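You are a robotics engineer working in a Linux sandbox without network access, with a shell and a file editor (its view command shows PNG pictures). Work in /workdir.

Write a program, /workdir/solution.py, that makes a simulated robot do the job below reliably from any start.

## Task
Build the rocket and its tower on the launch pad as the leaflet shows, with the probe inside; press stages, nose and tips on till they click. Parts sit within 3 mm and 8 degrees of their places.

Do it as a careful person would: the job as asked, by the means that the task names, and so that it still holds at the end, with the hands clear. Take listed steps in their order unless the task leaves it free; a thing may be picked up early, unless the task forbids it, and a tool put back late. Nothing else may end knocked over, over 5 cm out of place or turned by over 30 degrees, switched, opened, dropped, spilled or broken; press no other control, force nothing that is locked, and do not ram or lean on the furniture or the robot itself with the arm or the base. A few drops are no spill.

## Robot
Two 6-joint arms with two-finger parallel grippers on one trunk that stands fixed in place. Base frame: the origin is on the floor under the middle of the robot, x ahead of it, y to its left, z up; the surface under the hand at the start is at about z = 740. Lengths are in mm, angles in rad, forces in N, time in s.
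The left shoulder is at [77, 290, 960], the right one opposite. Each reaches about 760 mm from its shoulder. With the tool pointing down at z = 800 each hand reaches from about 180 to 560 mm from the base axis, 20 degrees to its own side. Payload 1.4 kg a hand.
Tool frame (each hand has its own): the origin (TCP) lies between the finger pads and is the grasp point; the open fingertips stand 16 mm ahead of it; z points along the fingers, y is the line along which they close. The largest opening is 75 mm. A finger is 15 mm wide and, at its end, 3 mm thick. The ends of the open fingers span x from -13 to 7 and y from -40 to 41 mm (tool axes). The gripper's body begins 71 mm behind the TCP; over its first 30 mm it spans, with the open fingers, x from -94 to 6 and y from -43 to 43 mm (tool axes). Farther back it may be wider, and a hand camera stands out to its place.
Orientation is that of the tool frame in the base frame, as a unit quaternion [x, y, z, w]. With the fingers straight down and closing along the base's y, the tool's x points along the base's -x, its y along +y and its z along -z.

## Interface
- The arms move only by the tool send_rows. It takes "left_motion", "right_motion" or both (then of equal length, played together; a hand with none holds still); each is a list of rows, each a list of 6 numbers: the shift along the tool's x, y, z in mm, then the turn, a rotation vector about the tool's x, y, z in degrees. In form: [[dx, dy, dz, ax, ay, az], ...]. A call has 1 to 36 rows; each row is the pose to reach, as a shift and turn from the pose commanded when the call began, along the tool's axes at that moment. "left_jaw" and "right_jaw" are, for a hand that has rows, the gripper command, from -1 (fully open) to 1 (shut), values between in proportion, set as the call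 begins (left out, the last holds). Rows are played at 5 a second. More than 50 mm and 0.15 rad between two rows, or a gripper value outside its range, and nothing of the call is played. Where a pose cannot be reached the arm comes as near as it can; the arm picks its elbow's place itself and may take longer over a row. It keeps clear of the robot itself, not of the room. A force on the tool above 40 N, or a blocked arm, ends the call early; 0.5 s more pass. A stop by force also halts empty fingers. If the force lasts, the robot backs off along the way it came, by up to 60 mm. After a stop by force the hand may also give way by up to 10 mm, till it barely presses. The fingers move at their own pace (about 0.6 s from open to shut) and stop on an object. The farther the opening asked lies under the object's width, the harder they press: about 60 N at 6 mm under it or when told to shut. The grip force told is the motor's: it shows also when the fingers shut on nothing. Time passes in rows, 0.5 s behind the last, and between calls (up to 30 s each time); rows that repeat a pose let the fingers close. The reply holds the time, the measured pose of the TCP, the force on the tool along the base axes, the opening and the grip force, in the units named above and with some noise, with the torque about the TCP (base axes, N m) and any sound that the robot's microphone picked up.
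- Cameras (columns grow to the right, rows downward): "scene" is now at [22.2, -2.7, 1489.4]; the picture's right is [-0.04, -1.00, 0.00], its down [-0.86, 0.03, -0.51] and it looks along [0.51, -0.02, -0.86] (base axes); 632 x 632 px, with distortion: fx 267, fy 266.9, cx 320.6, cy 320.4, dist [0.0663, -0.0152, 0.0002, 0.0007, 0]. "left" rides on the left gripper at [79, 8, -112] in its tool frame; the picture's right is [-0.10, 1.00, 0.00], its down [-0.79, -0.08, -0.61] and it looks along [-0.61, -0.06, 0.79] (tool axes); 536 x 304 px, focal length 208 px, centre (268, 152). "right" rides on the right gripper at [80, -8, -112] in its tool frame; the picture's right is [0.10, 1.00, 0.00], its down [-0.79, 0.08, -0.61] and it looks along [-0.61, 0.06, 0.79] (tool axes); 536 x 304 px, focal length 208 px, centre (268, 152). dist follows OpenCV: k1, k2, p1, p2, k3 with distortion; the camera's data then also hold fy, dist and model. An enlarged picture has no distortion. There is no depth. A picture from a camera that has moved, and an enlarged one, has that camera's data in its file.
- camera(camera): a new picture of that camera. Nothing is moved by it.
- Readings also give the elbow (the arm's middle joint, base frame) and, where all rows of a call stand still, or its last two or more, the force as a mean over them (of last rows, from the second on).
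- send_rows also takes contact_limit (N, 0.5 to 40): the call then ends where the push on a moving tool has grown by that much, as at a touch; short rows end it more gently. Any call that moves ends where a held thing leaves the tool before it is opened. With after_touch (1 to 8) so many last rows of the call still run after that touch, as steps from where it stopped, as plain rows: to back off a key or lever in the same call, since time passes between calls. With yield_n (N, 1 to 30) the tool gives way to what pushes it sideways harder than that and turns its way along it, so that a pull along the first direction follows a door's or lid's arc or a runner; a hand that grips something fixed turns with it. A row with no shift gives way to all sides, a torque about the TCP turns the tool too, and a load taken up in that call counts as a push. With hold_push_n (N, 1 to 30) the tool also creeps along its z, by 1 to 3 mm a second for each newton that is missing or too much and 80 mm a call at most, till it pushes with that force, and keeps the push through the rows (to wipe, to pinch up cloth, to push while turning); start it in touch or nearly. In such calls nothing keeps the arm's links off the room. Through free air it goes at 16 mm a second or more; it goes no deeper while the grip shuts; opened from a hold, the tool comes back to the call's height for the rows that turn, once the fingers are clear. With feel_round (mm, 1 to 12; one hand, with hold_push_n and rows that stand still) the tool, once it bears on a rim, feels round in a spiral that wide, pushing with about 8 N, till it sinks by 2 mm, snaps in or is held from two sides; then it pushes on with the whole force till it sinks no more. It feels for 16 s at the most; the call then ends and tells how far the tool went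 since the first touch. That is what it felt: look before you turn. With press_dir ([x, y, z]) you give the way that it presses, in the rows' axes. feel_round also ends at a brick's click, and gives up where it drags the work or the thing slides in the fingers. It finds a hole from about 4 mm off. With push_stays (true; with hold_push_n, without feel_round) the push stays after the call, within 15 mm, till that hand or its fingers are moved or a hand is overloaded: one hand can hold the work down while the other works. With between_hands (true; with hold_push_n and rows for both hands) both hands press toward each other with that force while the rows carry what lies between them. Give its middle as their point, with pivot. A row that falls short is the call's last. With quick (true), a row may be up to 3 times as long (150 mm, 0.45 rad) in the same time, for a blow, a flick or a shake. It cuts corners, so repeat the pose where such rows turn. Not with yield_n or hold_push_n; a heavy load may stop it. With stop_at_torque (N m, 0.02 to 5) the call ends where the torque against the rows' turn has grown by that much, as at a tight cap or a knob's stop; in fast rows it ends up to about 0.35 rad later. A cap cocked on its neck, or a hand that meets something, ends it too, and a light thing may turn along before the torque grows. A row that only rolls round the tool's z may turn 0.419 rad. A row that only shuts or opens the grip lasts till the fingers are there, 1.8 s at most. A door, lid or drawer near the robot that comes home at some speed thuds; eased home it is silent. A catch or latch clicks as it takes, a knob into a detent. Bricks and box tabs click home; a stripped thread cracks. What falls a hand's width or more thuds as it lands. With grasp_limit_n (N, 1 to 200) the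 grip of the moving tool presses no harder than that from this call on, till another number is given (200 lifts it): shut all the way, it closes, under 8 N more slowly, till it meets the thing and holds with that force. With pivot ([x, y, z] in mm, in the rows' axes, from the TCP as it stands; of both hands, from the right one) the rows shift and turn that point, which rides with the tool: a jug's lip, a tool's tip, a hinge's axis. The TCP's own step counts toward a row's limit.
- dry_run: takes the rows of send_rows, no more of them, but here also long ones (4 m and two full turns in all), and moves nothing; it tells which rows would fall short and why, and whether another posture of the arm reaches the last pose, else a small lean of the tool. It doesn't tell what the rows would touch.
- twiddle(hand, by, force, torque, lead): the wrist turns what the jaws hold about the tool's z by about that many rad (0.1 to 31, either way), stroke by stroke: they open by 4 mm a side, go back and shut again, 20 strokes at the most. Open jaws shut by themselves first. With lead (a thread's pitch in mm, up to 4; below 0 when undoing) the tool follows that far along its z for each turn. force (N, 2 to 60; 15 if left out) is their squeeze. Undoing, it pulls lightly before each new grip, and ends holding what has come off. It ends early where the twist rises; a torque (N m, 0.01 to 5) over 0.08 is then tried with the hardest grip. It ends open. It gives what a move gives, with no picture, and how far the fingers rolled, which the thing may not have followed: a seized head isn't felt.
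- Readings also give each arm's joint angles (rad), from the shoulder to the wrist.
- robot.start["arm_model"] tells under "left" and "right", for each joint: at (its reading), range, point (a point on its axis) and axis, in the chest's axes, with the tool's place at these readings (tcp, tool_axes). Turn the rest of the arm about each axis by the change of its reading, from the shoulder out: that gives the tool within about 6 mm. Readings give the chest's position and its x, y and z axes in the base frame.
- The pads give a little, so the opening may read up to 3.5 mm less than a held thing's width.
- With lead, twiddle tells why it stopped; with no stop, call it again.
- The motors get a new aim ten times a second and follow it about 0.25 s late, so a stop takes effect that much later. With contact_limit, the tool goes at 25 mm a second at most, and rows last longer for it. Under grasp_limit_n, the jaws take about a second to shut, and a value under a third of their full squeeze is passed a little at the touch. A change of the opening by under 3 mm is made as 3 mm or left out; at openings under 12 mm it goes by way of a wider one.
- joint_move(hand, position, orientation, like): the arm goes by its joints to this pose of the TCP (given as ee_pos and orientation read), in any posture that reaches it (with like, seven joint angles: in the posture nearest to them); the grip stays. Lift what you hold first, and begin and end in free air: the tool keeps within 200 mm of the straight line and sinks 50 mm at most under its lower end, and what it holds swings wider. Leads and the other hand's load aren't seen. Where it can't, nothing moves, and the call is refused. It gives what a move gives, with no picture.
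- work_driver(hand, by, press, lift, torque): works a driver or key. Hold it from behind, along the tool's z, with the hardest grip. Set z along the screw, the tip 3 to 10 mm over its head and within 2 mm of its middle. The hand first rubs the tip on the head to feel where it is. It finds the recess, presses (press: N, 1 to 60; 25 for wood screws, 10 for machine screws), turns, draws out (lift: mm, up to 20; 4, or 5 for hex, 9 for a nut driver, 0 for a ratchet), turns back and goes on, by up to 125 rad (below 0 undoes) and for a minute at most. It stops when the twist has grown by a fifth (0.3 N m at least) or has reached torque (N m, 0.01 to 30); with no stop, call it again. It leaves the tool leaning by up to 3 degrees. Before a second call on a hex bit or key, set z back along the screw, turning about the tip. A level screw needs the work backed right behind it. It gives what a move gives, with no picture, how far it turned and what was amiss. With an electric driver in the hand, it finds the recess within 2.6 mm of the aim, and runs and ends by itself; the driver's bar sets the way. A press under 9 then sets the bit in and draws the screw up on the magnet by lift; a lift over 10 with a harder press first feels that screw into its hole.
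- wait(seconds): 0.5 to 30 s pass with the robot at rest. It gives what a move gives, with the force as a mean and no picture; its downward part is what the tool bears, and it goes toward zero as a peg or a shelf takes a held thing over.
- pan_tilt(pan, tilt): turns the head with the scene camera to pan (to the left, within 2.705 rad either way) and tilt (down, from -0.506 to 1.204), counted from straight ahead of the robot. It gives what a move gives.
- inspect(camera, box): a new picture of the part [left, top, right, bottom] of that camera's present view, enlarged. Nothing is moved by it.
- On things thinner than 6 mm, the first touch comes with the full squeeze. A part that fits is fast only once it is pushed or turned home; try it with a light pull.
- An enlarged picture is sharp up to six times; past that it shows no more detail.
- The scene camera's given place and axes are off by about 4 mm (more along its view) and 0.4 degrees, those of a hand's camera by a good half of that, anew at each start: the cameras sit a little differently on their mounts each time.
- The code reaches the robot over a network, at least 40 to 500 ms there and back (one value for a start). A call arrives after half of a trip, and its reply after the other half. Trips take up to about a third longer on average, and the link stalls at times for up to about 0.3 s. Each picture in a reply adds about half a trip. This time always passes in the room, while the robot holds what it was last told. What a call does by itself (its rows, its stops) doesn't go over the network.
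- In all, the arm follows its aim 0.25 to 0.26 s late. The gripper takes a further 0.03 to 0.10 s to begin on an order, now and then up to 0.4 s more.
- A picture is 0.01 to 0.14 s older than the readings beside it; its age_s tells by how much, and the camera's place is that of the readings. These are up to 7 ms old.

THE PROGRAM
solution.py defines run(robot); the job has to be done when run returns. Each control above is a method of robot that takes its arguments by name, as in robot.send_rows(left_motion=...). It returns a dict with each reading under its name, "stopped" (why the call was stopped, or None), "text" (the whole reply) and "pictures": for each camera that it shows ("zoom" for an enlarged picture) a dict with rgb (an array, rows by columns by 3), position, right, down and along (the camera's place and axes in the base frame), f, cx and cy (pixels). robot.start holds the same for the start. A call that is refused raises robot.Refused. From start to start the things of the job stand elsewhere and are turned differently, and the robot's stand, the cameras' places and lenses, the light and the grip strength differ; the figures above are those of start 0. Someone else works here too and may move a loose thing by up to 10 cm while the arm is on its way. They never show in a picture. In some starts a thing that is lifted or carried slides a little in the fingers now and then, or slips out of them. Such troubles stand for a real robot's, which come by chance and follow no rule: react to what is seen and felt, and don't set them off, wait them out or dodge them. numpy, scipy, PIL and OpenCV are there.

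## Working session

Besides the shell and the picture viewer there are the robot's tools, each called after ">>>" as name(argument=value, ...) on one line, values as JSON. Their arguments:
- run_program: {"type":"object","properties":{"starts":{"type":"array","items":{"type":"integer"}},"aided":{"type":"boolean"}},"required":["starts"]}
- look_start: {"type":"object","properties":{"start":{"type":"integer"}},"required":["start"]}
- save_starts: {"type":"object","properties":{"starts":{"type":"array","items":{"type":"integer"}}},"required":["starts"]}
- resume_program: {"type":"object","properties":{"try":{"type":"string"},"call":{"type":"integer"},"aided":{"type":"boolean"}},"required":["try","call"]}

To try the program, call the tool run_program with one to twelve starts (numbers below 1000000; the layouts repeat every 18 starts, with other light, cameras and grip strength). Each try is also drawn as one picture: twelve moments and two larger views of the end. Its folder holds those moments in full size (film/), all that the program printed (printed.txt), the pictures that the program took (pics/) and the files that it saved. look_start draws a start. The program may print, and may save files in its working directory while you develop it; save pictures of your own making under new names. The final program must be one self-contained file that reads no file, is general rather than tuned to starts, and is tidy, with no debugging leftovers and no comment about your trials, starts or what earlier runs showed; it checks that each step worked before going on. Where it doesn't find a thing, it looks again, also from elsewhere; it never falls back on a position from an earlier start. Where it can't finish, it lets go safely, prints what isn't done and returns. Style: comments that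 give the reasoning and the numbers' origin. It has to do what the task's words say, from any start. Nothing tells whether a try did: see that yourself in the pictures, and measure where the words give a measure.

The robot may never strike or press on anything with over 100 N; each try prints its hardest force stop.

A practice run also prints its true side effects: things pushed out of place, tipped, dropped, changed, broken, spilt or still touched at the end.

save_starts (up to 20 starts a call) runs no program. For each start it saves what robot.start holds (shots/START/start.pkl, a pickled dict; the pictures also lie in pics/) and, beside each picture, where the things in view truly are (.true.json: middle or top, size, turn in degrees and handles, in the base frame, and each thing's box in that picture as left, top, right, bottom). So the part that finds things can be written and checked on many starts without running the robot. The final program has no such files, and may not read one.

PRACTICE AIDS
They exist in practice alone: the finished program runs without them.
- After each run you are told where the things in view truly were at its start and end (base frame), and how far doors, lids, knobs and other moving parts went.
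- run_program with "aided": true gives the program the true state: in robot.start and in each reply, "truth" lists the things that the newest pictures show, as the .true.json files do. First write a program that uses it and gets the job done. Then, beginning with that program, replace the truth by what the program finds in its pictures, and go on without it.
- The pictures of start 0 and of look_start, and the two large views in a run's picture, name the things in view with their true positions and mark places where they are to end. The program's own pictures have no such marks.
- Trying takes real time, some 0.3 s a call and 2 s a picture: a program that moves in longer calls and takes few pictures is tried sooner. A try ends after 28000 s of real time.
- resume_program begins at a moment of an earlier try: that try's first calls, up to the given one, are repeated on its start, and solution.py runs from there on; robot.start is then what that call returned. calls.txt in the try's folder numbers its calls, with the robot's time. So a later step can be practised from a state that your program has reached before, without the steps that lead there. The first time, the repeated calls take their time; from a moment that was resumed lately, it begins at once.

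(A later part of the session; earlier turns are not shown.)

```bash
cd /workdir; sed -n 1,370p src/p9_job.py
```

```text
# ---------------------------------------------------------------------------
# Fitting a part into its seat
# ---------------------------------------------------------------------------

IN_HAND = spread((0.7, 1.5, 0.7), 1.0)          # just after the grip, along the tool's axes
IN_SEAT = spread((0.5, 0.5, 1.0), (0.25, 0.25, 0.4))    # the seats have about 0.3 mm of play
SWAY = spread((2.5, 2.5, 0.5), 0.2)     # the tower is loose in its socket, and leans toward its arm by up to 5 degrees
DROOP = spread((0.5, 4, 0.5), 0.2)     # and the arm is loose on the tower's post: it hangs by about 4 degrees
HOME = 1.5      # mm over its place up to which a part counts as seated: half of what the task allows


class Fitting:
    """Brings the part in a hand to `place` in the frame of `host`, or to `short` mm over it."""

    def __init__(self, scene, arm, host, place, short):
        self.scene, self.arm, self.host, self.place, self.short = scene, arm, host, place, short
        self.body, self.kind = arm.held, arm.held.kind
        self.foot = np.array([3.0 if self.kind is FIN else 0, 0, 0])    # the middle of what enters the seat
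        self.clicks, self.hold = arm.clicks, arm.held.T
        self.both_cameras = self.kind is TOWER_ARM      # the hand sees it end-on, the head from the side

    def seat(self):
        return self.host.world() @ self.place

    def tool_at(self, height):
        return self.seat() @ shift(0, 0, height) @ inverse(self.body.T)

    def offset(self):
        return apply(inverse(self.seat()) @ self.body.world(), self.foot) - self.foot

    def level(self):
        return self.offset()[2]

    def entered(self):
        """Within 7 mm sideways a part that misses its seat stands on it, within 15 mm one that goes on a stud.
        A tip grips its stud from 2 mm down, and gets no farther till it is pressed."""
        level, aside = (self.kind.depth - 1, 15) if self.kind.clicks else (0.7 * self.kind.depth, 7)
        return self.level() < level and np.linalg.norm(self.offset()[:2]) < aside

    def look(self):
        """Measures the part and the seat in one picture: what is wrong with the arm then drops out."""
        scene, arm = self.scene, self.arm
        scene.check_hold(arm)
        below = apply(self.seat(), self.kind.shape.corners - [0, 0, 25])
        points = np.vstack([scene.outline(self.body), below[below[:, 2] > TABLE_Z]])
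        self.body.loosen(0.1 * IN_HAND, inverse(self.body.T) @ shift(*PINCH))
        if self.both_cameras:
            scene.compare(scene.head_picture(points), scene.head, self.body)
        return self.body in scene.compare(scene.picture(arm, points), arm.camera, self.body)

    def check_grip(self):
        """With the part slid in the fingers, the hand may not fit in beside the seat any more."""
        if np.linalg.norm(twist_of(shift(*-PINCH) @ self.body.T @ inverse(self.hold) @ shift(*PINCH)) / spread(5, 3)) > 1:
            raise Mishap(f'the {self.kind.name} has slid in the fingers')

    def note(self, what):  # dev
        DEV.log('   ', what, self.offset(), twist_of(inverse(self.seat()) @ self.body.world())[:3] / DEG, 'F', DEV.force(self.arm))  # dev

    def unsettle_host(self):
        if self.host.kind is TOWER:
            self.scene.right_tower(self.host)
        for body in self.host.line()[:-1]:
            body.loosen(0.4 * IN_SEAT)

    def approach(self):
        self.unsettle_host()
        self.host.doubts = 0
        self.scene.travel(self.arm, self.arm.joints_above(self.tool_at(self.kind.depth + 4), 18))
        self.scene.look_round(self.arm)
        if not self.look():
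            self.arm.sound = False
            raise Setback(f'the {self.kind.name} does not show in the hand')
        if self.host.doubts > 1:
            raise Mishap(f'the {self.host.kind.name} is not as it was left')
        self.check_grip()

    def align(self, aside):
        """Hovers 5 mm over the seat, such that the shoulder alone can lower the part onto it, `aside` of its
        middle: one joint moves far more truly than six. Gives the shoulder's turn for that."""
        arm, depth = self.arm, self.kind.depth
        arm.line_to(shift(*aside) @ self.tool_at(depth + 6), 8.0)
        looked = False
        for k in range(18):
            miss, J = arm.miss(shift(*aside) @ self.tool_at(depth), apply(self.body.T, self.foot))
            gap, drop = -miss[5], J[:, 1] / -J[5, 1]
            # The chamfers take in about 1 mm; what the joints cannot do at once is asked for less and less.
            allowed = spread((1.0, 1.0, 30 if self.kind.round else 1.2), 0.45) * (1 + 0.08 * k)
            weigh = (np.eye(6) + np.outer(drop, np.eye(6)[5])) / allowed[:, None]
            weigh[5, 5] = 1 / 4
            DEV.log('    hover', ((miss - gap * drop) / spread(1, 1))[:5], gap, looked)  # dev
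            if gap < 1.5:
                arm.follow([arm.q + np.eye(6)[1] * (5 - gap) / J[5, 1]], 4.0)
                looked = False
            elif k > 0 and not arm.nudge(miss - 5 * drop, J, weigh):
                looked = False
            elif looked and k > 0:
                break
            else:
                self.look()
                looked = True
        self.check_grip()
        if np.linalg.norm((miss - gap * drop)[3:]) > 4:
            raise Setback(f'the {self.kind.name} does not come over its seat')
        return (max(gap, 0) + 3) / -J[5, 1]

    def push(self, q, force, jab=False):
        return self.arm.push(q, -force * self.seat()[:3, 2], apply(self.body.T, self.foot), jab)

    def joints_toward(self, height):
        """The joints for another level, with the part left where the seat has guided it sideways. But a
        booster leans away under a push, so a tip is kept over its place."""
        now = self.arm.world() if self.kind is TIP else self.tool_at(self.level())
        change = self.arm.joints_for(self.tool_at(height)) - self.arm.joints_for(now)
        return self.arm.q + np.nan_to_num(change)

    def slide(self, forces):
        """Pushes the part down 6 mm at a time, with the next force whenever it has stuck."""
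        forces = list(forces)
        while forces and (level := self.level()) > self.short + 0.7:
            self.push(self.joints_toward(max(level - 6, self.short - 1)), forces[0])
            self.note('slide %d' % forces[0])  # dev
            if level - self.level() < 1.5:
                forces.pop(0)
        self.push(self.arm.q, 1.5)
        self.arm.loosen(0.15 * DEG)
        if self.host.kind is TOWER:
            self.host.loosen(0.5 * SWAY)
        self.look()
        self.note('slid')  # dev

    def lifts_host(self):
        """A tip that has gripped its stud after all takes the booster up with it. That is then put back."""
        seated = self.host.T
        self.host.loosen(JOLTED)
        self.scene.look_at(self.arm, self.host)
        lifted = self.host.T[2, 3] > seated[2, 3] + 3
        DEV.log('    lifts host', lifted, self.host.T[:3, 3] - seated[:3, 3])  # dev
        self.host.put(self.host.parent, seated, IN_SEAT)
        if lifted:
            self.arm.line_to(self.tool_at(self.kind.depth - 4), 4.0, free=False)
        return lifted

    def enter(self):
        """The hand's camera judges distance least well. So later tries begin a little farther or nearer,
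        and the head looks on too."""
        away = unit((self.seat() - self.arm.camera.world())[:3, 3] * [1, 1, 0])
        for k, aside in enumerate((0, 0, 1.3, -1.3, 2.6, -2.6)):
            turn = self.align(aside * away)
            self.arm.follow([self.arm.q + np.eye(6)[1] * turn], 4.0, free=False)
            self.note('landed')  # dev
            if self.kind.round:
                self.place = self.place @ rot(2, yaw_of(inverse(self.seat()) @ self.body.world()))
            self.slide((4, 6, 8, 11))
            if self.kind.clicks and (k == 3 or self.kind is TIP) and not self.entered():
                self.slide((16, 22))
            if self.entered() or self.arm.clicks > self.clicks:
                return
            self.body.loosen(0.5 * IN_HAND, inverse(self.body.T) @ shift(*PINCH))
            self.arm.line_to(shift(0, 0, 7) @ self.arm.world(), 8.0)
            if self.kind is TIP and self.lifts_host():
                return
            self.unsettle_host()
            self.both_cameras = True
            self.look()
        self.arm.line_to(self.tool_at(self.kind.depth + 15))
        self.arm.sound = False
        raise Setback(f'the {self.kind.name} does not go in')

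    def press(self, regripped):
        """Ever harder till the click. A stretched arm counts as blocked once it has pushed with about 28 N
        for 0.4 s: what is needed beyond that is given in short jabs. A hand that lies nearly level is
        blocked by half as much: it only sets the part on, to be taken again from above."""
        arm, q, blocked = self.arm, self.joints_toward(-1), False
        most = 28 / strain(arm.q[None], apply(inverse(arm.base), self.seat()[:3, 3]))[0] ** 0.25
        for force in (12, 16, 20, 24, 28, 33, 38, 43) if regripped or most > 18 else (0.75 * most,):
            if blocked and arm.clicks == self.clicks:
                self.push(q, min(18, 0.75 * most))
            if arm.clicks == self.clicks:
                blocked |= not self.push(q, force, jab=blocked)
                self.note('press %d' % force)  # dev
        self.push(arm.q, 1.5)
        arm.loosen(0.2 * DEG)

    def run(self):
        scene, arm, body = self.scene, self.arm, self.body
        try:
            if not (regripped := self.entered()):
                self.approach()
                self.enter()
            if self.kind.clicks:
                self.press(regripped)
            elif self.level() > self.short + HOME:
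                self.slide((8, 12, 16))
        finally:
            body.clicked |= arm.clicks > self.clicks
        # What is let go short of its place may slide on.
        level = 0 if body.clicked else max(self.level(), 0)
        self.push(arm.q, 0)
        body.put(self.host, self.place @ shift(0, 0, level / 3), spread((1, 1, 2), (0.6, 0.6, 1.5 + level / 2)))
        if body.kind is TOWER_ARM:
            # Its hub is loose on the post, and its weight tips it by 4 degrees about the hub's edge.
            body.T = body.T @ shift(11, 0, 0) @ rot(1, 3 * DEG) @ shift(-11, 0, 0)
            self.host.loosen(SWAY)
        scene.release(arm)
        self.note('left')  # dev


# ---------------------------------------------------------------------------
# The job
# ---------------------------------------------------------------------------

Route = collections.namedtuple('Route', 'cost body arm grip width sound target turn short')


class Job(Scene):
    MOVES_A_STEP = 24       # picks, put-downs and setbacks after which a step is given up

    def __init__(self, robot):
        super().__init__(robot)
        self.placed = [None] * len(STEPS)
        self.pad.built = True
        self.troubles, self.attempt = [], None
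        self.moves = collections.Counter()

    # -- the leaflet --

    def open_steps(self):
        return [step for step, body in enumerate(self.placed) if not (body and body.built)]

    def host(self, step):
        return self.pad if STEPS[step][1] is None else self.placed[STEPS[step][1]]

    def goal(self, step):
        _, below, place = STEPS[step]
        return (self.pad.world() if below is None else self.goal(below)) @ place

    def right_tower(self, tower):
        """Without its arm, the tower stands about upright again."""
        tower.put(self.pad, STEPS[self.placed.index(tower)][2], 0.5 * SWAY)

    def loose(self):
        return [body for body in self.bodies() if not body.built and body.kind is not RACK]

    def room_at(self, step, body):
        """The room when a step has come: earlier parts are in their places then, and gone from the table."""
        to_do = self.open_steps()
        gone = {STEPS[k][0] for k in to_do if k < step} - {STEPS[step][0]}
        others = [b for b in self.bodies() if b is not body and b.kind not in gone and not (b.built and b.parent)]
        return np.vstack([b.kind.room(b.world()) for b in others] + [self.clutter]
                         + [kind.room(self.goal(k)) for k, (kind, _, _) in enumerate(STEPS) if k < step or k not in to_do])

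    # -- choosing --

    def handled_as(self, body):
        return FLAT_FIN if body.kind is FIN and body.parent is None and body.world()[2, 2] < 0.7 else body.kind

    def route(self, body, step, detours=True):
        """The next leg on the cheapest way of a body to its seat in a step."""
        kind, room, later = body.kind, self.room(body), self.room_at(step, body)
        held = isinstance(body.parent, Arm)
        router = Router(self.arms, self.handled_as(body), self.troubles, body if held else None)
        start = router.hand(body.parent) if held else router.station(body.world(), room)
        if router.kind is FLAT_FIN:
            cost, (i, g) = best_move(start, start)
            return Route(cost, body, self.arms[i], router.grips[g], router.widths[g], False, start, None, 0)
        target = end = router.seat(self.goal(step), later)
        now = step == self.open_steps()[0]
        cost = best_move(start, end)[0] if now else np.inf
        if detours and cost > 2 * MOVE_COST and np.isfinite(start.cost.min()):
            lying = [rest for rest in kind.rests[1:] if abs(rest[2, 2] - body.world()[2, 2]) < 0.09][:2]
            stations = router.between(self.spots, np.vstack([room, later]), lying)
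            if kind is TOWER_ARM and now:
                # On the tower but turned wrongly, it can be taken flatter than from the table.
                turned = [router.seat(end.T @ Q, room) for Q in QUARTERS[1:]]
                stations += [station._replace(cost=station.cost + MOVE_COST) for station in turned]
            around, first = best_detour(start, end, stations)
            if around < cost:
                cost, target = around, first
        i, g = best_move(start, target)[1]
        grip = router.grips[g] if held else kind.alike[start.turn[i, g]] @ router.grips[g]
        return Route(cost, body, self.arms[i], grip, router.widths[g], router.sound[g], target,
                     kind.alike[target.turn[i, g]], target.short[i, g])

    def last_step_for(self, body):
        return [step for step in self.open_steps() if STEPS[step][0] is body.kind][-1]

    def graspable(self, body, room):
        return np.isfinite(Router(self.arms, self.handled_as(body)).station(body.world(), room).cost.min())

    def make_way(self, body, depth=2):
        """A route that takes off a neighbour which keeps the hand from a body, or else a neighbour of that;
        None if there is none."""
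        if not depth or self.graspable(body, self.room(body)):
            return None
        near = sorted(self.loose(), key=lambda other: np.linalg.norm((self.middle(other) - self.middle(body))[:2, 3]))
        in_the_way = [other for other in near[1:7] if other.kind is not body.kind and self.graspable(body, self.room(body, other))]
        for other in in_the_way:
            if np.isfinite((route := self.route(other, self.last_step_for(other))).cost):
                return route
        return next(filter(None, (self.make_way(other, depth - 1) for other in in_the_way)), None)

    def choose(self, step):
        """First comes any part that the growing rocket would put out of reach, then the part of this step."""
        for body in self.loose():
            if body.kind not in (FIN, STEPS[step][0]):
                later = self.last_step_for(body)
                if not self.graspable(body, self.room_at(later, body)):
                    route = self.route(body, later)
                    if route := route if np.isfinite(route.cost) else self.make_way(body):
                        return route
        options = [body for body in self.loose() if body.kind is STEPS[step][0]]
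        # One that is in this seat already is finished first; next comes one that has fallen, before it is built in.
        options = ([body for body in options if self.in_seat(body, step)]
                   or [body for body in options if body.world()[2, 2] < 0.7 and self.graspable(body, self.room(body))]
                   or options)
        routes = [self.route(body, step, detours=False) for body in options]
        if min((route.cost for route in routes), default=0) > 2 * MOVE_COST:
            routes = [self.route(body, step) for body in options]
        routes = [route for route in routes if np.isfinite(route.cost)] or filter(None, map(self.make_way, options))
        return min(routes, key=lambda route: route.cost, default=None)

    def in_seat(self, body, step, level=None):
        """Is it in this step's seat, and not over `level` mm short of home (or else: at all entered)?"""
        seat = self.host(step).world() @ STEPS[step][2]
        off = inverse(seat) @ body.kind.nearest(body.world(), seat)
        return (np.linalg.norm(off[:2, 3]) < 3 and off[2, 3] < (level or body.kind.depth - 1)
                and np.linalg.norm(twist_of(off)[:3]) < 8 * DEG)

    def accept(self, step):
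        """Ticks a step off if its part has been seen at home, having clicked where it should. One that
        will go no farther in try after try may be nearly the task's 3 mm short."""
        level = min(HOME + 0.15 * self.moves[step], 2.8)
        for body in self.loose():
            if (body.kind is STEPS[step][0] and body.parent is self.host(step) and not body.doubts
                    and body.clicked >= body.kind.clicks and self.in_seat(body, step, level)):
                body.relabel(inverse(body.T) @ body.kind.nearest(body.T, STEPS[step][2]))
                body.settle(STEPS[step][2], IN_SEAT * (1, 1, 10 if body.kind.round else 1, 1, 1, 1))
                body.built, self.placed[step] = True, body
                return True
        return False

    # -- handling --

    def opening(self, tool, width, body):
        """As wide round a part as the neighbours allow, up to 13 mm a side."""
        room = self.room(body)
        gap = next((gap for gap in (13, 10, 7.5, 6) if np.isfinite(hand_cost(tool[None], width + 2 * gap + 2, room)[0])),
                   FINGER_GAP - 0.5)
        return min(width + 2 * gap, FULL_OPENING)

    def over(self, tool, body):
        """How far the tool has to rise for the fingertips to be over a body."""
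        return self.outline(body)[:, 2].max() - apply(tool, PINCH)[2] + 10

    def check_hold(self, arm):
        """Shut on nothing, the fingers read about 0; the thinnest part, a fin, reads 3 mm. After
        a slip they may have caught the part's top where it landed."""
        body = arm.held
        if body and (arm.slipped or arm.opening < 1.5):
            self.lose(arm)
            raise Mishap(f'the {body.kind.name} is not in the hand')
        if body and abs(arm.opening - arm.width) > 2.5:
            arm.sound = False

    def lose(self, arm):
        body, arm.held, arm.slipped = arm.held, None, False
        self.rest(body, body.world(), ON_TABLE)
        body.lost = True
        arm.grip(arm.width + 2 * FINGER_GAP)
```

```bash
cd /workdir; sed -n 371,720p src/p9_job.py
```

```text
    def centre(self, arm, body, G):
        """Brings the open fingers to the grip G on a body, to within 1.5 to 3 mm and 2 to 3 degrees."""
        axes = (body.world() @ G)[:3, :3].T
        weigh = np.zeros((7, 6))
        weigh[:3, :3], weigh[3:6, 3:], weigh[6, 5] = axes / (np.c_[2, 3, 2].T * DEG), axes / np.c_[3, 1.5, 3].T, 1 / 1.5
        for k in range(6):
            miss, J = arm.miss(body.world() @ G, PINCH)
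            if arm.nudge(miss, J, weigh / (1 + 0.1 * k)):
                break
        DEV.log('  centred after', k, miss / spread(1, 1))  # dev

    def grasp(self, arm, body, G, width, sound):
        """Shuts the fingers. The pads centre the part and square it up; its place and turn in their plane stay."""
        arm.grip(0)
        DEV.log('  gripped', arm.opening)  # dev
        if isinstance(body.parent, Body):
            self.unsettle(body.parent, 0.3 * ON_TABLE if body.kind is FIN else IN_SEAT)
        pinch, middle = shift(*PINCH), shift(*apply(G, PINCH))
        off = twist_of(inverse(arm.world() @ pinch) @ body.world() @ G @ pinch) * [0, 1, 0, 1, 0, 1]
        askew = body.kind is TOWER_ARM and not sound
        if askew:
            G = middle @ rot(2, -wrap(np.arctan2(-G[0, 1], G[1, 1]), np.pi)) @ inverse(middle) @ G
        body.put(arm, pinch @ small_pose(off) @ inverse(G @ pinch), IN_HAND, G @ pinch)
        if not sound:
            body.loosen(spread((2, 2, 15 * askew), 2), middle)
        arm.held, arm.sound, arm.width = body, sound, width - 1     # the pads give by 1 mm
        self.check_hold(arm)

    def pick(self, route, lift):
        arm, body, G, parent = route.arm, route.body, route.grip, route.body.parent
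        tool = body.world() @ G
        self.travel(arm, arm.joints_above(tool, self.over(tool, body) + 15),
                    **arm.jaw(self.opening(tool, route.width, body)))
        for _ in range(3):
            if body not in self.look_round(arm) and not self.look_at(arm, body):
                body.doubts = 2
                raise Mishap(f'the {body.kind.name} is not where it was')
            if np.linalg.norm(twist_of(inverse(tool) @ body.world() @ G) / spread(8, 20)) > 1:
                return      # so far from where it was thought to be, it may need another grip
            # The fingers come straight down on either side of it.
            miss, _ = arm.miss(body.world() @ G, PINCH)
            if (aside := np.linalg.norm(miss[3:5])) > 2.5:
                arm.line_to(shift(0, 0, -miss[5]) @ body.world() @ G)
            if aside < 7:
                break
        arm.line_to(shift(0, 0, 1.5) @ body.world() @ G)
        if not self.look_at(arm, body) and body.doubts:
            body.doubts = 2
            raise Setback(f'the {body.kind.name} is not between the fingers')
        self.centre(arm, body, G)
        if self.handled_as(body) is FLAT_FIN:
            arm.line_to(shift(0, 0, -6) @ arm.world(), 3.0, free=False)     # till the fingertips touch the ground
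        self.grasp(arm, body, G, route.width, route.sound)
        if lift:
            body.clicked = False
            arm.line_to(shift(0, 0, 25) @ arm.world(), 10.0)
            if body.kind is TOWER_ARM and parent:
                self.right_tower(parent)
            self.check_hold(arm)
            before = body.T  # dev
            arm.sound &= self.look_at(arm, body) or body in self.observe(self.head_picture(self.outline(body)), self.head, [body])
            DEV.log('  lifted', arm.sound, twist_of(inverse(before @ G @ shift(*PINCH)) @ body.T @ G @ shift(*PINCH)) / spread(1, 1), arm.opening)  # dev

    def hand_over(self, giver, step):
        """The other hand takes a fin, which is held by the ends of its root, by its faces."""
        body, taker = giver.held, self.arms[giver is self.arms[0]]
        air = np.minimum(*(hands_apart(FIN.grips @ shift(0, 0, -back), 24, hand_balls(inverse(body.T)[None], 55))
                           for back in (0, 25)))
        seat = Router([taker], FIN).seat(self.goal(step), self.room_at(step, body)).cost[0]
        costs = np.where(air > 5, 20 * np.exp(-air / 6) + np.minimum(seat, 3 * MOVE_COST), np.inf)
        for G in FIN.grips[np.argsort(costs)[:min(np.isfinite(costs).sum(), 6)]]:
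            if (place := meeting(giver, taker, G, self.room(body), self.rng)) is not None:
                break
        else:
            self.lay_down(giver)
        DEV.log('== hand over', giver.name, 'G', G[:3, 2], apply(G, PINCH), 'at', place[:3, 3], np.sort(costs)[:3], 'call', DEV.calls)  # dev
        self.travel(giver, giver.joints_for(place @ inverse(body.T)))
        self.look_at(giver, body)
        self.move(taker, taker.joints_above(body.world() @ G @ shift(0, 0, -STAND_BACK), 0), **taker.jaw(24))
        try:
            for back in (40, 20, 0):
                if not self.look_at(taker, body) and back < 40:
                    raise Setback('the other hand does not see the fin')
                taker.line_to(body.world() @ G @ shift(0, 0, -back), 8.0)
            self.look_at(taker, body)
            self.centre(taker, body, G)
            taker.grip(0)
            if abs(taker.opening - 3) > 1.5:
                raise Setback('the other hand has missed the fin')
            self.grasp(taker, body, G, 4.1, True)
            giver.held = None
        finally:
            empty = taker if giver.held else giver
            empty.grip(24 if giver.held else 53)
            empty.line_to(empty.world() @ shift(0, 0, -STAND_BACK), 8.0)
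            self.park(empty)
        body.loosen(SLID / 2, G @ shift(*PINCH))
        self.check_hold(taker)
        taker.sound &= self.look_at(taker, body)

    def release(self, arm):
        """Opens the hand, lifts it off the part and checks that the part has stayed."""
        body, arm.held = arm.held, None
        arm.grip(self.opening(arm.world(), arm.opening + 1, body))
        arm.line_to(shift(0, 0, self.over(arm.world(), body) + 12) @ arm.world(), 10.0)
        if not self.look_at(arm, body) and not self.look_for(body):
            body.doubts = 2
            raise Setback(f'the {body.kind.name} is not where it was let go')

    def put_down(self, arm, T):
        body = arm.held
        self.travel(arm, arm.joints_above(T @ inverse(body.T), 30))
        self.check_hold(arm)
        self.look_round(arm)
        self.look_at(arm, body)
        arm.line_to(shift(0, 0, 7) @ T @ inverse(body.T), 10.0)
        # The joints' springs turn the 4 mm too many into a push of a newton or two.
        arm.line_to(shift(0, 0, -4) @ T @ inverse(body.T), 4.0, free=False)
        now = body.world()
        DEV.log('  put down', twist_of(inverse(T) @ now) / spread(1, 1), DEV.force(arm))  # dev
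        arm.push(arm.q, np.zeros(3), PINCH)
        self.rest(body, shift(*(now - T)[:2, 3], 0) @ T, ON_TABLE)
        self.release(arm)

    def lay_down(self, arm):
        """For a hold that is good for nothing: lowers it on a free spot till the hand sinks no more."""
        body, room = arm.held, self.room(arm.held)
        spots = self.spots[np.argsort(np.linalg.norm(self.spots - arm.world()[:3, 3], axis=1)
                                      - 5 * np.minimum(distances(self.spots, room), 130))]
        for spot in spots:
            T = on_table(*spot[:2], np.arctan2(*(spot - arm.base[:3, 3])[1::-1])) @ rot(1, -20 * DEG) @ TOOL_DOWN
            if all(np.isfinite(posture_cost(arm.joints_for(shift(0, 0, up) @ T))) for up in (20, 120)):
                self.travel(arm, arm.joints_above(T, 120))
                break
        for _ in range(25):
            height = arm.world()[2, 3]
            arm.line_to(shift(0, 0, -8) @ arm.world(), 4.0, free=False)
            if arm.world()[2, 3] > min(height - 3, height * (height > TABLE_Z + 30)):
                break
        self.lose(arm)
        raise Mishap(f'the {body.kind.name} has been laid down unseen')

    def advance(self, step):
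        """One move toward a step: a pick, a put-down or the fitting."""
        for body in self.bodies():
            if body.parent is None and body is not self.pad:
                self.unsettle(body, 0.12 * ON_TABLE)
        holder = next((arm for arm in self.arms if arm.held), None)
        if holder:
            self.check_hold(holder)
            body = holder.held
            if body.kind is FIN and abs(holder.opening - 38) < 3:
                return self.hand_over(holder, step)
            route = self.route(body, step if body.kind is STEPS[step][0] else self.last_step_for(body))
        else:
            route = self.choose(step)
        if holder and (np.isinf(route.cost) or body.doubts > 3):
            self.lay_down(holder)
        if route is None or np.isinf(route.cost):
            self.moves[step] += 4       # so that this is tried a few times only
            raise Setback(f'no way is found to fit the {STEPS[step][0].name}')
        arm, body = route.arm, route.body
        self.attempt = arm, (route.target.T @ route.turn if holder else body.world()) @ route.grip
        tool = self.attempt[1]  # dev
        DEV.log('== step', step, 'deliver' if holder else 'pick', body.kind.name, arm.name, 'cost', route.cost, 'lean', round(np.degrees(np.arctan2(-tool[2, 0], -tool[2, 2]))), 'at', tool[:3, 3].round(), 'seat' if route.target.seat else 'table', 'short', route.short, 't', DEV.clock(), 'call', DEV.calls)  # dev
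        if not holder:
            self.pick(route, lift=not (route.target.seat and self.in_seat(body, step)))
        elif route.target.seat:
            body.relabel(inverse(route.turn))
            place = STEPS[step][2] @ inverse(self.goal(step)) @ route.target.T
            Fitting(self, arm, self.host(step), place, route.short).run()
        else:
            self.put_down(arm, route.target.T @ route.turn)

    def recheck(self, body):
        """Looks again at a part that should be in a seat. If it is not home there, its step is open again."""
        body.loosen(JOLTED)
        body.built = False
        body.doubts = 0 if self.look_for(body) else 2
        if body in self.placed:
            self.accept(self.placed.index(body))

    def seek_in_seat(self, step, within):
        """A part that was last seen `within` so many mm of the step's seat may have dropped into it."""
        kind, _, place = STEPS[step]
        for body in self.unsure():
            if body.kind is kind and np.linalg.norm((body.world() - self.goal(step))[:2, 3]) < within:
                if kind is TOWER_ARM:
                    place = min((place @ Q for Q in QUARTERS), key=lambda T: np.linalg.norm(self.host(step).world() @ T - body.world()))
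                body.put(self.host(step), place @ shift(0, 0, kind.depth / 3), spread(0, (0, 0, kind.depth / 3)))
                body.lost = False
                self.recheck(body)
                body.lost = body.doubts > 0
                return

    def recover(self, step):
        """Lifts the hands, and finds what is lost or in doubt: from the hand, from the head, from all round."""
        away = [arm for arm in self.arms if not arm.parked()]
        for arm in away:
            self.check_hold(arm)
            if arm.world()[2, 3] < TABLE_Z + 200:
                with contextlib.suppress(Setback):
                    arm.follow(climb(arm, arm.q)[:4], 10.0, free=False)
            self.check_hold(arm)
        self.seek_in_seat(step, 15)
        for arm in away:
            self.glance(arm)
        if self.unsure():
            self.survey()
            self.search()
        host = self.host(step)
        if host.doubts > 1 and host is not self.pad:
            self.recheck(host)
        self.seek_in_seat(step, np.inf)
        for body in self.unsure():
            body.doubts = 1     # it may only be hidden

    def prepare(self):
        """Finds the things and calibrates the hands' cameras on them. True if the pad has been found."""
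        for _ in range(3):
            try:
                self.survey()
                if self.pad.lost:
                    self.search()
                if not self.pad.lost:
                    for arm in self.arms:
                        self.calibrate(arm)
                    break
            except (Setback, self.robot.Refused) as setback:
                DEV.log('!! SETBACK', setback)  # dev
                print('Setback:', setback)
        return not self.pad.lost

    def build(self):
        shaken = bool(self.unsure())
        while (steps := self.open_steps()) and self.moves[step := steps[0]] < self.MOVES_A_STEP:
            try:
                self.attempt = None
                fitting = any(arm.held and self.in_seat(arm.held, step) for arm in self.arms)
                if shaken or (not fitting and any(not body.lost for body in self.unsure())):
                    shaken = False
                    DEV.log('== recover', [b.kind.name for b in self.unsure()])  # dev
                    self.recover(step)
                elif not self.accept(step):
                    DEV.checkpoint(self)  # dev
                    self.moves[step] += 1
                    self.advance(step)
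            except (Setback, self.robot.Refused) as setback:
                DEV.log('!! SETBACK', setback)  # dev
                print('Setback:', setback)
                if self.attempt and not isinstance(setback, Mishap):
                    self.troubles.append(self.attempt)
                self.moves[step] += self.attempt is None
                shaken = True

    # -- the end --

    def tower_off(self):
        """How far the tower's lean takes its top from its place (mm). Along its view the head sees that
        so poorly that it counts half."""
        top = (0, 0, TOWER.height)
        return np.linalg.norm((apply(self.placed[-2].world(), top) - apply(self.goal(len(STEPS) - 2), top)) * [0.5, 1, 0])

    def straighten(self, push):
        """Its arm tips the tower toward the rocket till it bears on its socket's wall. Tilted back by a
        finger, it levers its foot up to that wall; let down slowly, it then stays upright."""
        upright, router, room = self.goal(len(STEPS) - 2), Router(self.arms, ASTRIDE), self.room(self.placed[-1])
        before, astride, back, clear = shift(-45, 0, 0), shift(0, 0, 0), shift(0, 12 + push, 0), shift(0, 3, 0)
        cost = sum(router.costs(upright @ place, room, 0, False)[0] for place in (before, astride, clear))
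        if np.isinf(cost.min()):
            raise Setback('no hand gets at the tower')
        i, g = np.unravel_index(cost.argmin(), cost.shape)
        arm, G = self.arms[i], ASTRIDE.grips[g]
        DEV.log('== straighten', arm.name, cost.min(), G[:3, 2])  # dev
        self.travel(arm, arm.joints_above(upright @ before @ G, 0), **arm.jaw(48))
        self.look_round(arm)
        try:
            for place, step in ((before, 8.0), (astride, 8.0), (astride, 4.0), (back, 3.0), (clear, 0.8)):
                arm.line_to(self.goal(len(STEPS) - 2) @ place @ G, step, free=step > 3)
                if place is astride:
                    self.look_round(arm)
                DEV.log('   hand at', apply(inverse(self.goal(len(STEPS) - 2)) @ arm.world(), PINCH))  # dev
        finally:
            arm.line_to(upright @ before @ clear @ G, 8.0)

    def passes(self):
        """The last look, from the head. A part that is not in its place has its step opened again;
        tail, fins and probe are locked in by the parts over them."""
        for arm in self.arms:
            self.park(arm)
        tower, beam = self.placed[-2:]
        tower.loosen(SWAY)
        beam.loosen(DROOP, shift(11, 0, 0))
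        for body in self.placed:
            body.doubts = 0
        self.compare(self.head_picture(np.vstack([self.outline(body) for body in self.placed])), self.head)
        for body in self.placed[::-1]:
            if body.doubts and body.kind not in (TAIL, FIN, PROBE):
                DEV.log('!! last look doubts', body.kind.name)  # dev
                self.recheck(body)
                if body.doubts and not body.kind.clicks:
                    self.rest(body, body.world(), ON_TABLE)
                    body.lost = True
        DEV.log('== last look: tower off', self.tower_off(), [(x['centre'], x['tilt']) for x in self.robot.truth or [] if 'tower' in x['name']], self.pad.world()[:3, 3])  # dev
        return not self.open_steps() and self.tower_off() < 2

    def work(self):
        if self.prepare():
            self.complete()

    def complete(self):
        # A push of 6.5 mm tilts the tower by 3.8 degrees; its play is about 2.
        for push in (6.5, 8, 9, 9, None):
            self.build()
            try:
                if self.open_steps() or self.passes():
                    return
                if push and not self.open_steps():
                    DEV.checkpoint(self)  # dev
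                    self.straighten(push)
            except Setback as setback:
                DEV.log('!! SETBACK', setback)  # dev
                print('Setback:', setback)

    def finish(self):
        """Lays down what is still held, takes the hands away and tells how far the job has got."""
        for arm in self.arms:
            with contextlib.suppress(Setback, self.robot.Refused):
                if arm.held:
                    self.lay_down(arm)
            with contextlib.suppress(Setback, self.robot.Refused):
                self.park(arm)
        if undone := [STEPS[step][0].name for step in self.open_steps()]:
            print('Not done:', ', '.join(undone))
        elif self.tower_off() > 3:
            print('All is built, but the tower is not upright.')
        else:
            print('The rocket and its tower are built.')
```

```bash
cd /workdir; cat src/p7_plan.py
```

```text
# ---------------------------------------------------------------------------
# Planning: which hand, which grip, and where to put a part down if one grip cannot do it all.
# Everything stands on the table, so a hand that is clear at a pose is clear straight above it too.
# ---------------------------------------------------------------------------

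FINGER_GAP = 5.0        # mm of air on each side of a part that the open fingers need at the least
STAND_BACK = 70.0       # mm from a hand-over at which a hand is clear of the other
MOVE_COST = 6.0         # an extra put-down counts as much as a tight and stretched grip
# Safety margins (mm) grow from the fingertips, whose place is known best, toward the arm.
HAND_MARGINS = np.r_[np.tile(0.8 + 0.04 * (16 - FINGER_BALLS[:, 2]), 2), np.full(len(HAND_BALLS), 5.0)]
BALL_GROUPS = [HAND_MARGINS < 1.4, (HAND_MARGINS >= 1.4) & (HAND_MARGINS < 5), HAND_MARGINS >= 5]


# Columns round the robot's crossbar, mast and arm mounts that it keeps its hands out of, mapped with dry_run.
OWN_FRAME = np.array([(0, 0, 0, 166, 480, 0, 860), (0, 0, 0, 0, 0, 61, 1600)]
                     + [(65, y, 0, 0, 0, 65, 1005) for y in (-300, 300)], float)
FRAME_BALLS = np.r_[HAND_BALLS, [(0, y, z, 10) for y in (-20, 20) for z in (8, -40)]]


def frame_air(arm, q):
    """Air between the robot's frame and the hand as the robot reckons it, less the 10 mm that an aim runs ahead."""
    tools = arm.base @ forward(q)
    centres = FRAME_BALLS[:, :3] @ tools[:, :3, :3].transpose(0, 2, 1) + tools[:, None, :3, 3]
    return (distances(centres, OWN_FRAME) - FRAME_BALLS[:, 3]).min(1) - 10


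def clearances(centres, radii, room):
    """Air (n, m) round balls (n, m, 3): over the table and from the columns near them."""
    air = centres[..., 2] - TABLE_Z
    if len(centres):
        low, high = centres.min((0, 1)), centres.max((0, 1))
        reach = room[:, 3:6].sum(1)[:, None] + radii.max() + 30
        near = room[((room[:, :2] > low[:2] - reach) & (room[:, :2] < high[:2] + reach)).all(1)
                    & (room[:, 6] > (centres[..., 2] - radii).min() - 30)]
        for k in range(0, len(centres), 64):
            air[k:k + 64] = np.minimum(air[k:k + 64], distances(centres[k:k + 64], near))
    return air - radii


def arm_balls(arm, q):
    """Centres (n, m, 3) and radii of the balls that fill an arm and its hand at n joints."""
    tools = arm.shoulder.world() @ forward(q + arm.errors[0])
    centres, radii = zip(hand_balls(tools, arm.opening), link_balls(arm.base, q))
    return np.concatenate(centres, 1), np.concatenate(radii)


def arm_columns(arm, q):
    """Columns that hold an arm at the joints q: the other one may pass beside it or over it."""
    (centres,), radii = arm_balls(arm, q[None])
    return np.c_[centres[:, :2], np.zeros((len(radii), 3)), radii, centres[:, 2] + radii]


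def posture_cost(q):
    """Rises toward the joints' ends, where a correction or a push has no room."""
    room = np.minimum(q - Q_MIN, Q_MAX - q) - [0.05, 0.05, 0.03, 0.05, 0.06, 0.08]
    cost = (np.exp(-np.maximum(room, 0) / [0.1, 0.1, 0.22, 0.12, 0.15, 0.1]) * [2, 2, 4, 3, 3, 2]).sum(-1)
    # The elbow's last 20 degrees add only 8 mm of reach, and there the readings are least true.
    cost += 12 * np.exp(-np.maximum(room[..., 2], 0) / 0.11) + 0.4 * q[..., 4] ** 2
    return np.where((room > 0).all(-1), cost, np.inf)


def strain(q, points):
    """The robot ends a call when a joint lags by about 10 degrees. This passes 1 where a push of
    28 N (a usual click) straight down at `points`, in the arm's frame, would bring one that far."""
    frames = joint_frames(q)
    axes = np.stack([frames[:, k, :3, axis] for k, axis in enumerate(AXES)], 1)
    torques = np.cross(axes, points - frames[:, :6, :3, 3])[..., 2] * 28 / 1000
    return ((torques / STIFFNESS / (10 * DEG)) ** 4).sum(1)


def hand_cost(tools, openings, room):
    centres, radii = hand_balls(tools, openings)
    air = clearances(centres, radii + HAND_MARGINS, room)
    least = np.array([air[:, group].min(1) for group in BALL_GROUPS])
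    return np.where((least > 0).all(0), (2.5 * np.exp(-np.maximum(least, 0) / [[2], [3], [8]])).sum(0), np.inf)


class Router:
    """Weighs the ways of handling one part. `grips` are tool poses in its frame; if a hand holds it,
    that hold is the last of them. `troubles` are the (arm, tool pose) at which something has gone wrong."""

    def __init__(self, arms, kind, troubles=(), held=None):
        self.arms, self.kind, self.troubles = arms, kind, troubles
        self.grips, self.widths, self.sound = kind.grips, kind.widths, kind.sound
        if held is not None:
            # A hold that is there already is not given up for a millimetre less air at its release.
            self.grips = np.r_[self.grips, [inverse(held.T)]]
            self.widths, self.sound = np.r_[self.widths, held.parent.opening - 2], np.r_[self.sound, held.parent.sound]

    def costs(self, T, room, rise, pressed):
        """For the part at T: the cost (arm, grip) of holding it there and up to `rise` mm higher,
        and which of its like turns gives that cost."""
        tools = T @ self.kind.alike[:, None] @ self.grips
        lean = np.arctan2(-tools[..., 2, 0], -tools[..., 2, 2])
        level = np.abs(tools[..., 2, 1])
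        # The hand's camera sees a part and what is under it best at a lean of about 25 degrees.
        base = ((lean - 25 * DEG) / (35 * DEG)) ** 2 + 8 * level + 3 * ~self.sound
        possible = (level < 0.7) & (lean > -55 * DEG) & (lean < 101 * DEG)
        openings = np.broadcast_to(self.widths, base.shape)[possible] + 2 * FINGER_GAP
        tools = tools[possible]
        # The crossbar hides a part that lies close under it from a camera behind the fingers.
        sight = tools[:, None, :3] @ np.array([(60, 0, -84, 1), (40, 0, -56, 1)])[..., None]
        base[possible] += 3 * np.exp(-distances(sight[..., 0], OWN_FRAME[:1]).min(1) / 6)
        costs = np.full((len(self.arms),) + base.shape, np.inf)
        for cost, arm in zip(costs, self.arms):
            q = arm.joints_for(tools)
            with np.errstate(invalid='ignore'):
                c = base[possible] + np.maximum(posture_cost(q),
                                                0.7 * posture_cost(arm.joints_for(shift(0, 0, rise) @ tools)))
                if pressed:
                    c += np.fmin(strain(q, apply(inverse(arm.base), T[:3, 3])), 8)
            for trouble in (T for other, T in self.troubles if other is arm):
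                c += 4 * np.exp(-(((tools - trouble)[:, :3] / [0.35, 0.35, 0.35, 30]) ** 2).sum((1, 2)))
            ok = np.isfinite(c)
            if ok.any():
                c[ok] += hand_cost(tools[ok], openings[ok], room)
                ok = np.isfinite(c)
            if ok.any():
                air = np.minimum(clearances(*link_balls(arm.base, q[ok]), room).min(1) - 12, frame_air(arm, q[ok]))
                c[ok] += np.where(air > 0, 2 * np.exp(-np.maximum(air, 0) / 8), np.inf)
            cost[possible] = c
        return costs.min(1), costs.argmin(1)

    def station(self, T, room, rise=None, shorts=(0.0,), pressed=False):
        rise = rise or 0.5 * self.kind.height + 25
        found = [self.costs(shift(0, 0, short) @ T, room, rise - short, pressed) for short in shorts]
        costs = np.array([cost + short / 8 for (cost, _), short in zip(found, shorts)])
        best = costs.argmin(0)
        return Station(T, costs.min(0), np.choose(best, [turn for _, turn in found]), np.array(shorts)[best], False)

    def seat(self, T, room):
        station = self.station(T, room, self.kind.depth + 10, (0, 6, 12, 18) if self.kind is FIN else (0,), self.kind.clicks)
        return station._replace(cost=np.where(self.sound, station.cost, np.inf), seat=True)

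    def hand(self, arm):
        cost = np.full((len(self.arms), len(self.grips)), np.inf)
        cost[self.arms.index(arm), -1] = 0
        return Station(None, cost, None, None, False)

    def between(self, spots, room, lying):
        """Stations at the freest of the spots before each arm and between the arms, at all turns;
        with the part lying too, if it does so now."""
        air = np.minimum(distances(spots, room), 110)
        air[air < self.kind.shape.radius * 0.5 + 25] = -np.inf
        stations = []
        for y in 3 * (0, 280, -280):
            merit = air - 0.2 * np.linalg.norm(spots[:, :2] - (400, y), axis=1)
            if np.isfinite(merit.max()):
                spot = spots[merit.argmax()]
                air[np.linalg.norm(spots - spot, axis=1) < 100] = -np.inf
                for rest in [np.eye(4)] + lying:
                    stations += [self.station(on_table(*spot[:2], yaw * DEG) @ rest, room)
                                 for yaw in range(0, 360 // len(self.kind.alike) if rest[2, 2] > 0.99 else 360, 15)]
        return [station for station in stations if np.isfinite(station.cost.min())]


# A pose at which a part may be taken or left. For each arm and grip it has a cost, the like turn of the
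# part that this needs, and how far short of the pose it is let go where the fingers cannot follow (a fin).
Station = collections.namedtuple('Station', 'T cost turn short seat')


def best_move(start, end):
    cost = start.cost + end.cost
    return cost.min(), np.unravel_index(cost.argmin(), cost.shape)


def best_detour(start, end, stations):
    """The cost of the cheapest way by one or two of the stations, and the first of them."""
    if not stations:
        return np.inf, None
    costs = np.array([s.cost.ravel() for s in stations])
    onward = (costs + end.cost.ravel()).min(1)
    onward = np.minimum(onward, [((costs + c).min(1) + onward).min() + MOVE_COST for c in costs])
    total = (costs + start.cost.ravel()).min(1) + MOVE_COST + onward
    return total.min(), stations[total.argmin()]


def hands_apart(tools, opening, other):
    """The air between a hand at each of some poses and the balls `other`, (centres, radii), of the other hand."""
    centres, radii = hand_balls(tools, opening)
    return (np.linalg.norm(centres[:, :, None] - other[0], axis=-1) - radii[:, None] - other[1]).min((1, 2))


def meeting(giver, taker, G, room, rng):
    """The pose for the part in one hand at which the other best takes it with the grip G; None if there is none.
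    Before and after, each hand stands back along its fingers, and has a free way up from there."""
    places = np.c_[rng.uniform((330, -120, TABLE_Z + 130), (480, 120, TABLE_Z + 280), (6000, 3))]
    poses = np.array([pose(R, place) for R, place in zip(Rotation.random(len(places), rng).as_matrix(), places)])
    joints = np.array([[arm.joints_for(poses @ grip @ shift(0, 0, -back)) for back in (0, STAND_BACK)]
                       for arm, grip in ((giver, inverse(giver.held.T)), (taker, G))])
    with np.errstate(invalid='ignore'):
        costs = posture_cost(joints).max(1).sum(0)
    for k in np.argsort(costs)[:np.isfinite(costs).sum()]:
        (give, gone), (take, ready) = joints[:, :, k]
        if all(frame_air(arm, q[None]) > 10 and clearances(*arm_balls(arm, q[None]), room).min() > 30
               and clearances(*arm_balls(arm, q[None]), arm_columns(other, other_q)).min() > 15
               for arm, q, other, other_q in ((taker, ready, giver, give), (giver, gone, taker, take))):
            return poses[k]


def climb(arm, q):
    """Joints on a way up from q in steps of 20 mm: straight up, and toward the shoulder where the arm is too short."""
    T = forward(q)
    inward, back, way = -unit(T[:2, 3]), 0, [q]
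    elbow = np.clip(q[2], Q_MIN[2], -60 * DEG)      # a straighter one gains 6 mm, and follows badly
    for up in range(20, 260, 20):
        while not (higher := backward(shift(*inward * back, up) @ T))[2] > elbow + up / 1000 and back < 300:
            back += 5
        if np.isfinite(higher).all():
            way.append(np.clip(higher, Q_MIN, Q_MAX))
    return np.array(way)


def travel_path(arm, goal, room, load):
    """A way from where the arm is up, across and down to the joints `goal`, and the pace (mm a row)
    that the air along it allows. `load` are balls in the tool frame."""
    widened = room + [0, 0, 0, 0, 0, 80, 0]     # a thing may have been moved since it was last seen

    def survey(q):
        """The air at each of some joints, and a cost for it. A fast tool strays by centimetres."""
        tools = arm.shoulder.world() @ forward(q + arm.errors[0])
        carried = load[:, :3] @ tools[:, :3, :3].transpose(0, 2, 1) + tools[:, None, :3, 3], load[:, 3]
        centres, radii = zip(arm_balls(arm, q), carried)
        centres, radii = np.concatenate(centres, 1), np.concatenate(radii)
        air = np.minimum(clearances(centres, radii, room).min(1), frame_air(arm, q) + 10)
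        unsafe = clearances(centres[:, ::4], radii[::4], widened).min(1) < 10
        return air, np.maximum(35 - air, 0) ** 2 / 15 + 200 * (air < 3) + 4 * unsafe

    def across(a, b):
        return np.linspace(a, b, int(np.abs(b - a) @ [500, 500, 400, 250, 180, 130] / 25) + 3)[1:-1]

    def effort(a, b):
        return np.abs(b - a) @ [30, 30, 30, 12, 9, 6]

    def climbing(way):
        """Going straight up or down is safe however little air there is."""
        places = forward(way)[:, :2, 3]
        return np.cumsum(2 + np.clip(np.linalg.norm(places - places[0], axis=1) / 10, 0.05, 1) * survey(way)[1])

    ups, downs = climb(arm, arm.q), climb(arm, goal)
    leave, arrive = climbing(ups), climbing(downs)
    best = np.inf, None
    for bound, i, j in sorted((leave[i] + arrive[j] + effort(a, b), i, j)
                              for i, a in enumerate(ups) for j, b in enumerate(downs) if i % 2 == j % 2 == 0):
        if bound < best[0]:
            middle = np.vstack([ups[i], across(ups[i], downs[j]), downs[j]])
            total = bound + survey(middle)[1].sum()
            if total < best[0]:
                best = total, np.vstack([ups[1:i], middle, downs[:j][::-1]])
    DEV.log('    travel', len(best[1]), survey(best[1])[0].round()[::2].astype(int))  # dev
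    return best[1], np.clip(0.8 * survey(best[1])[0], 8, 45)
```

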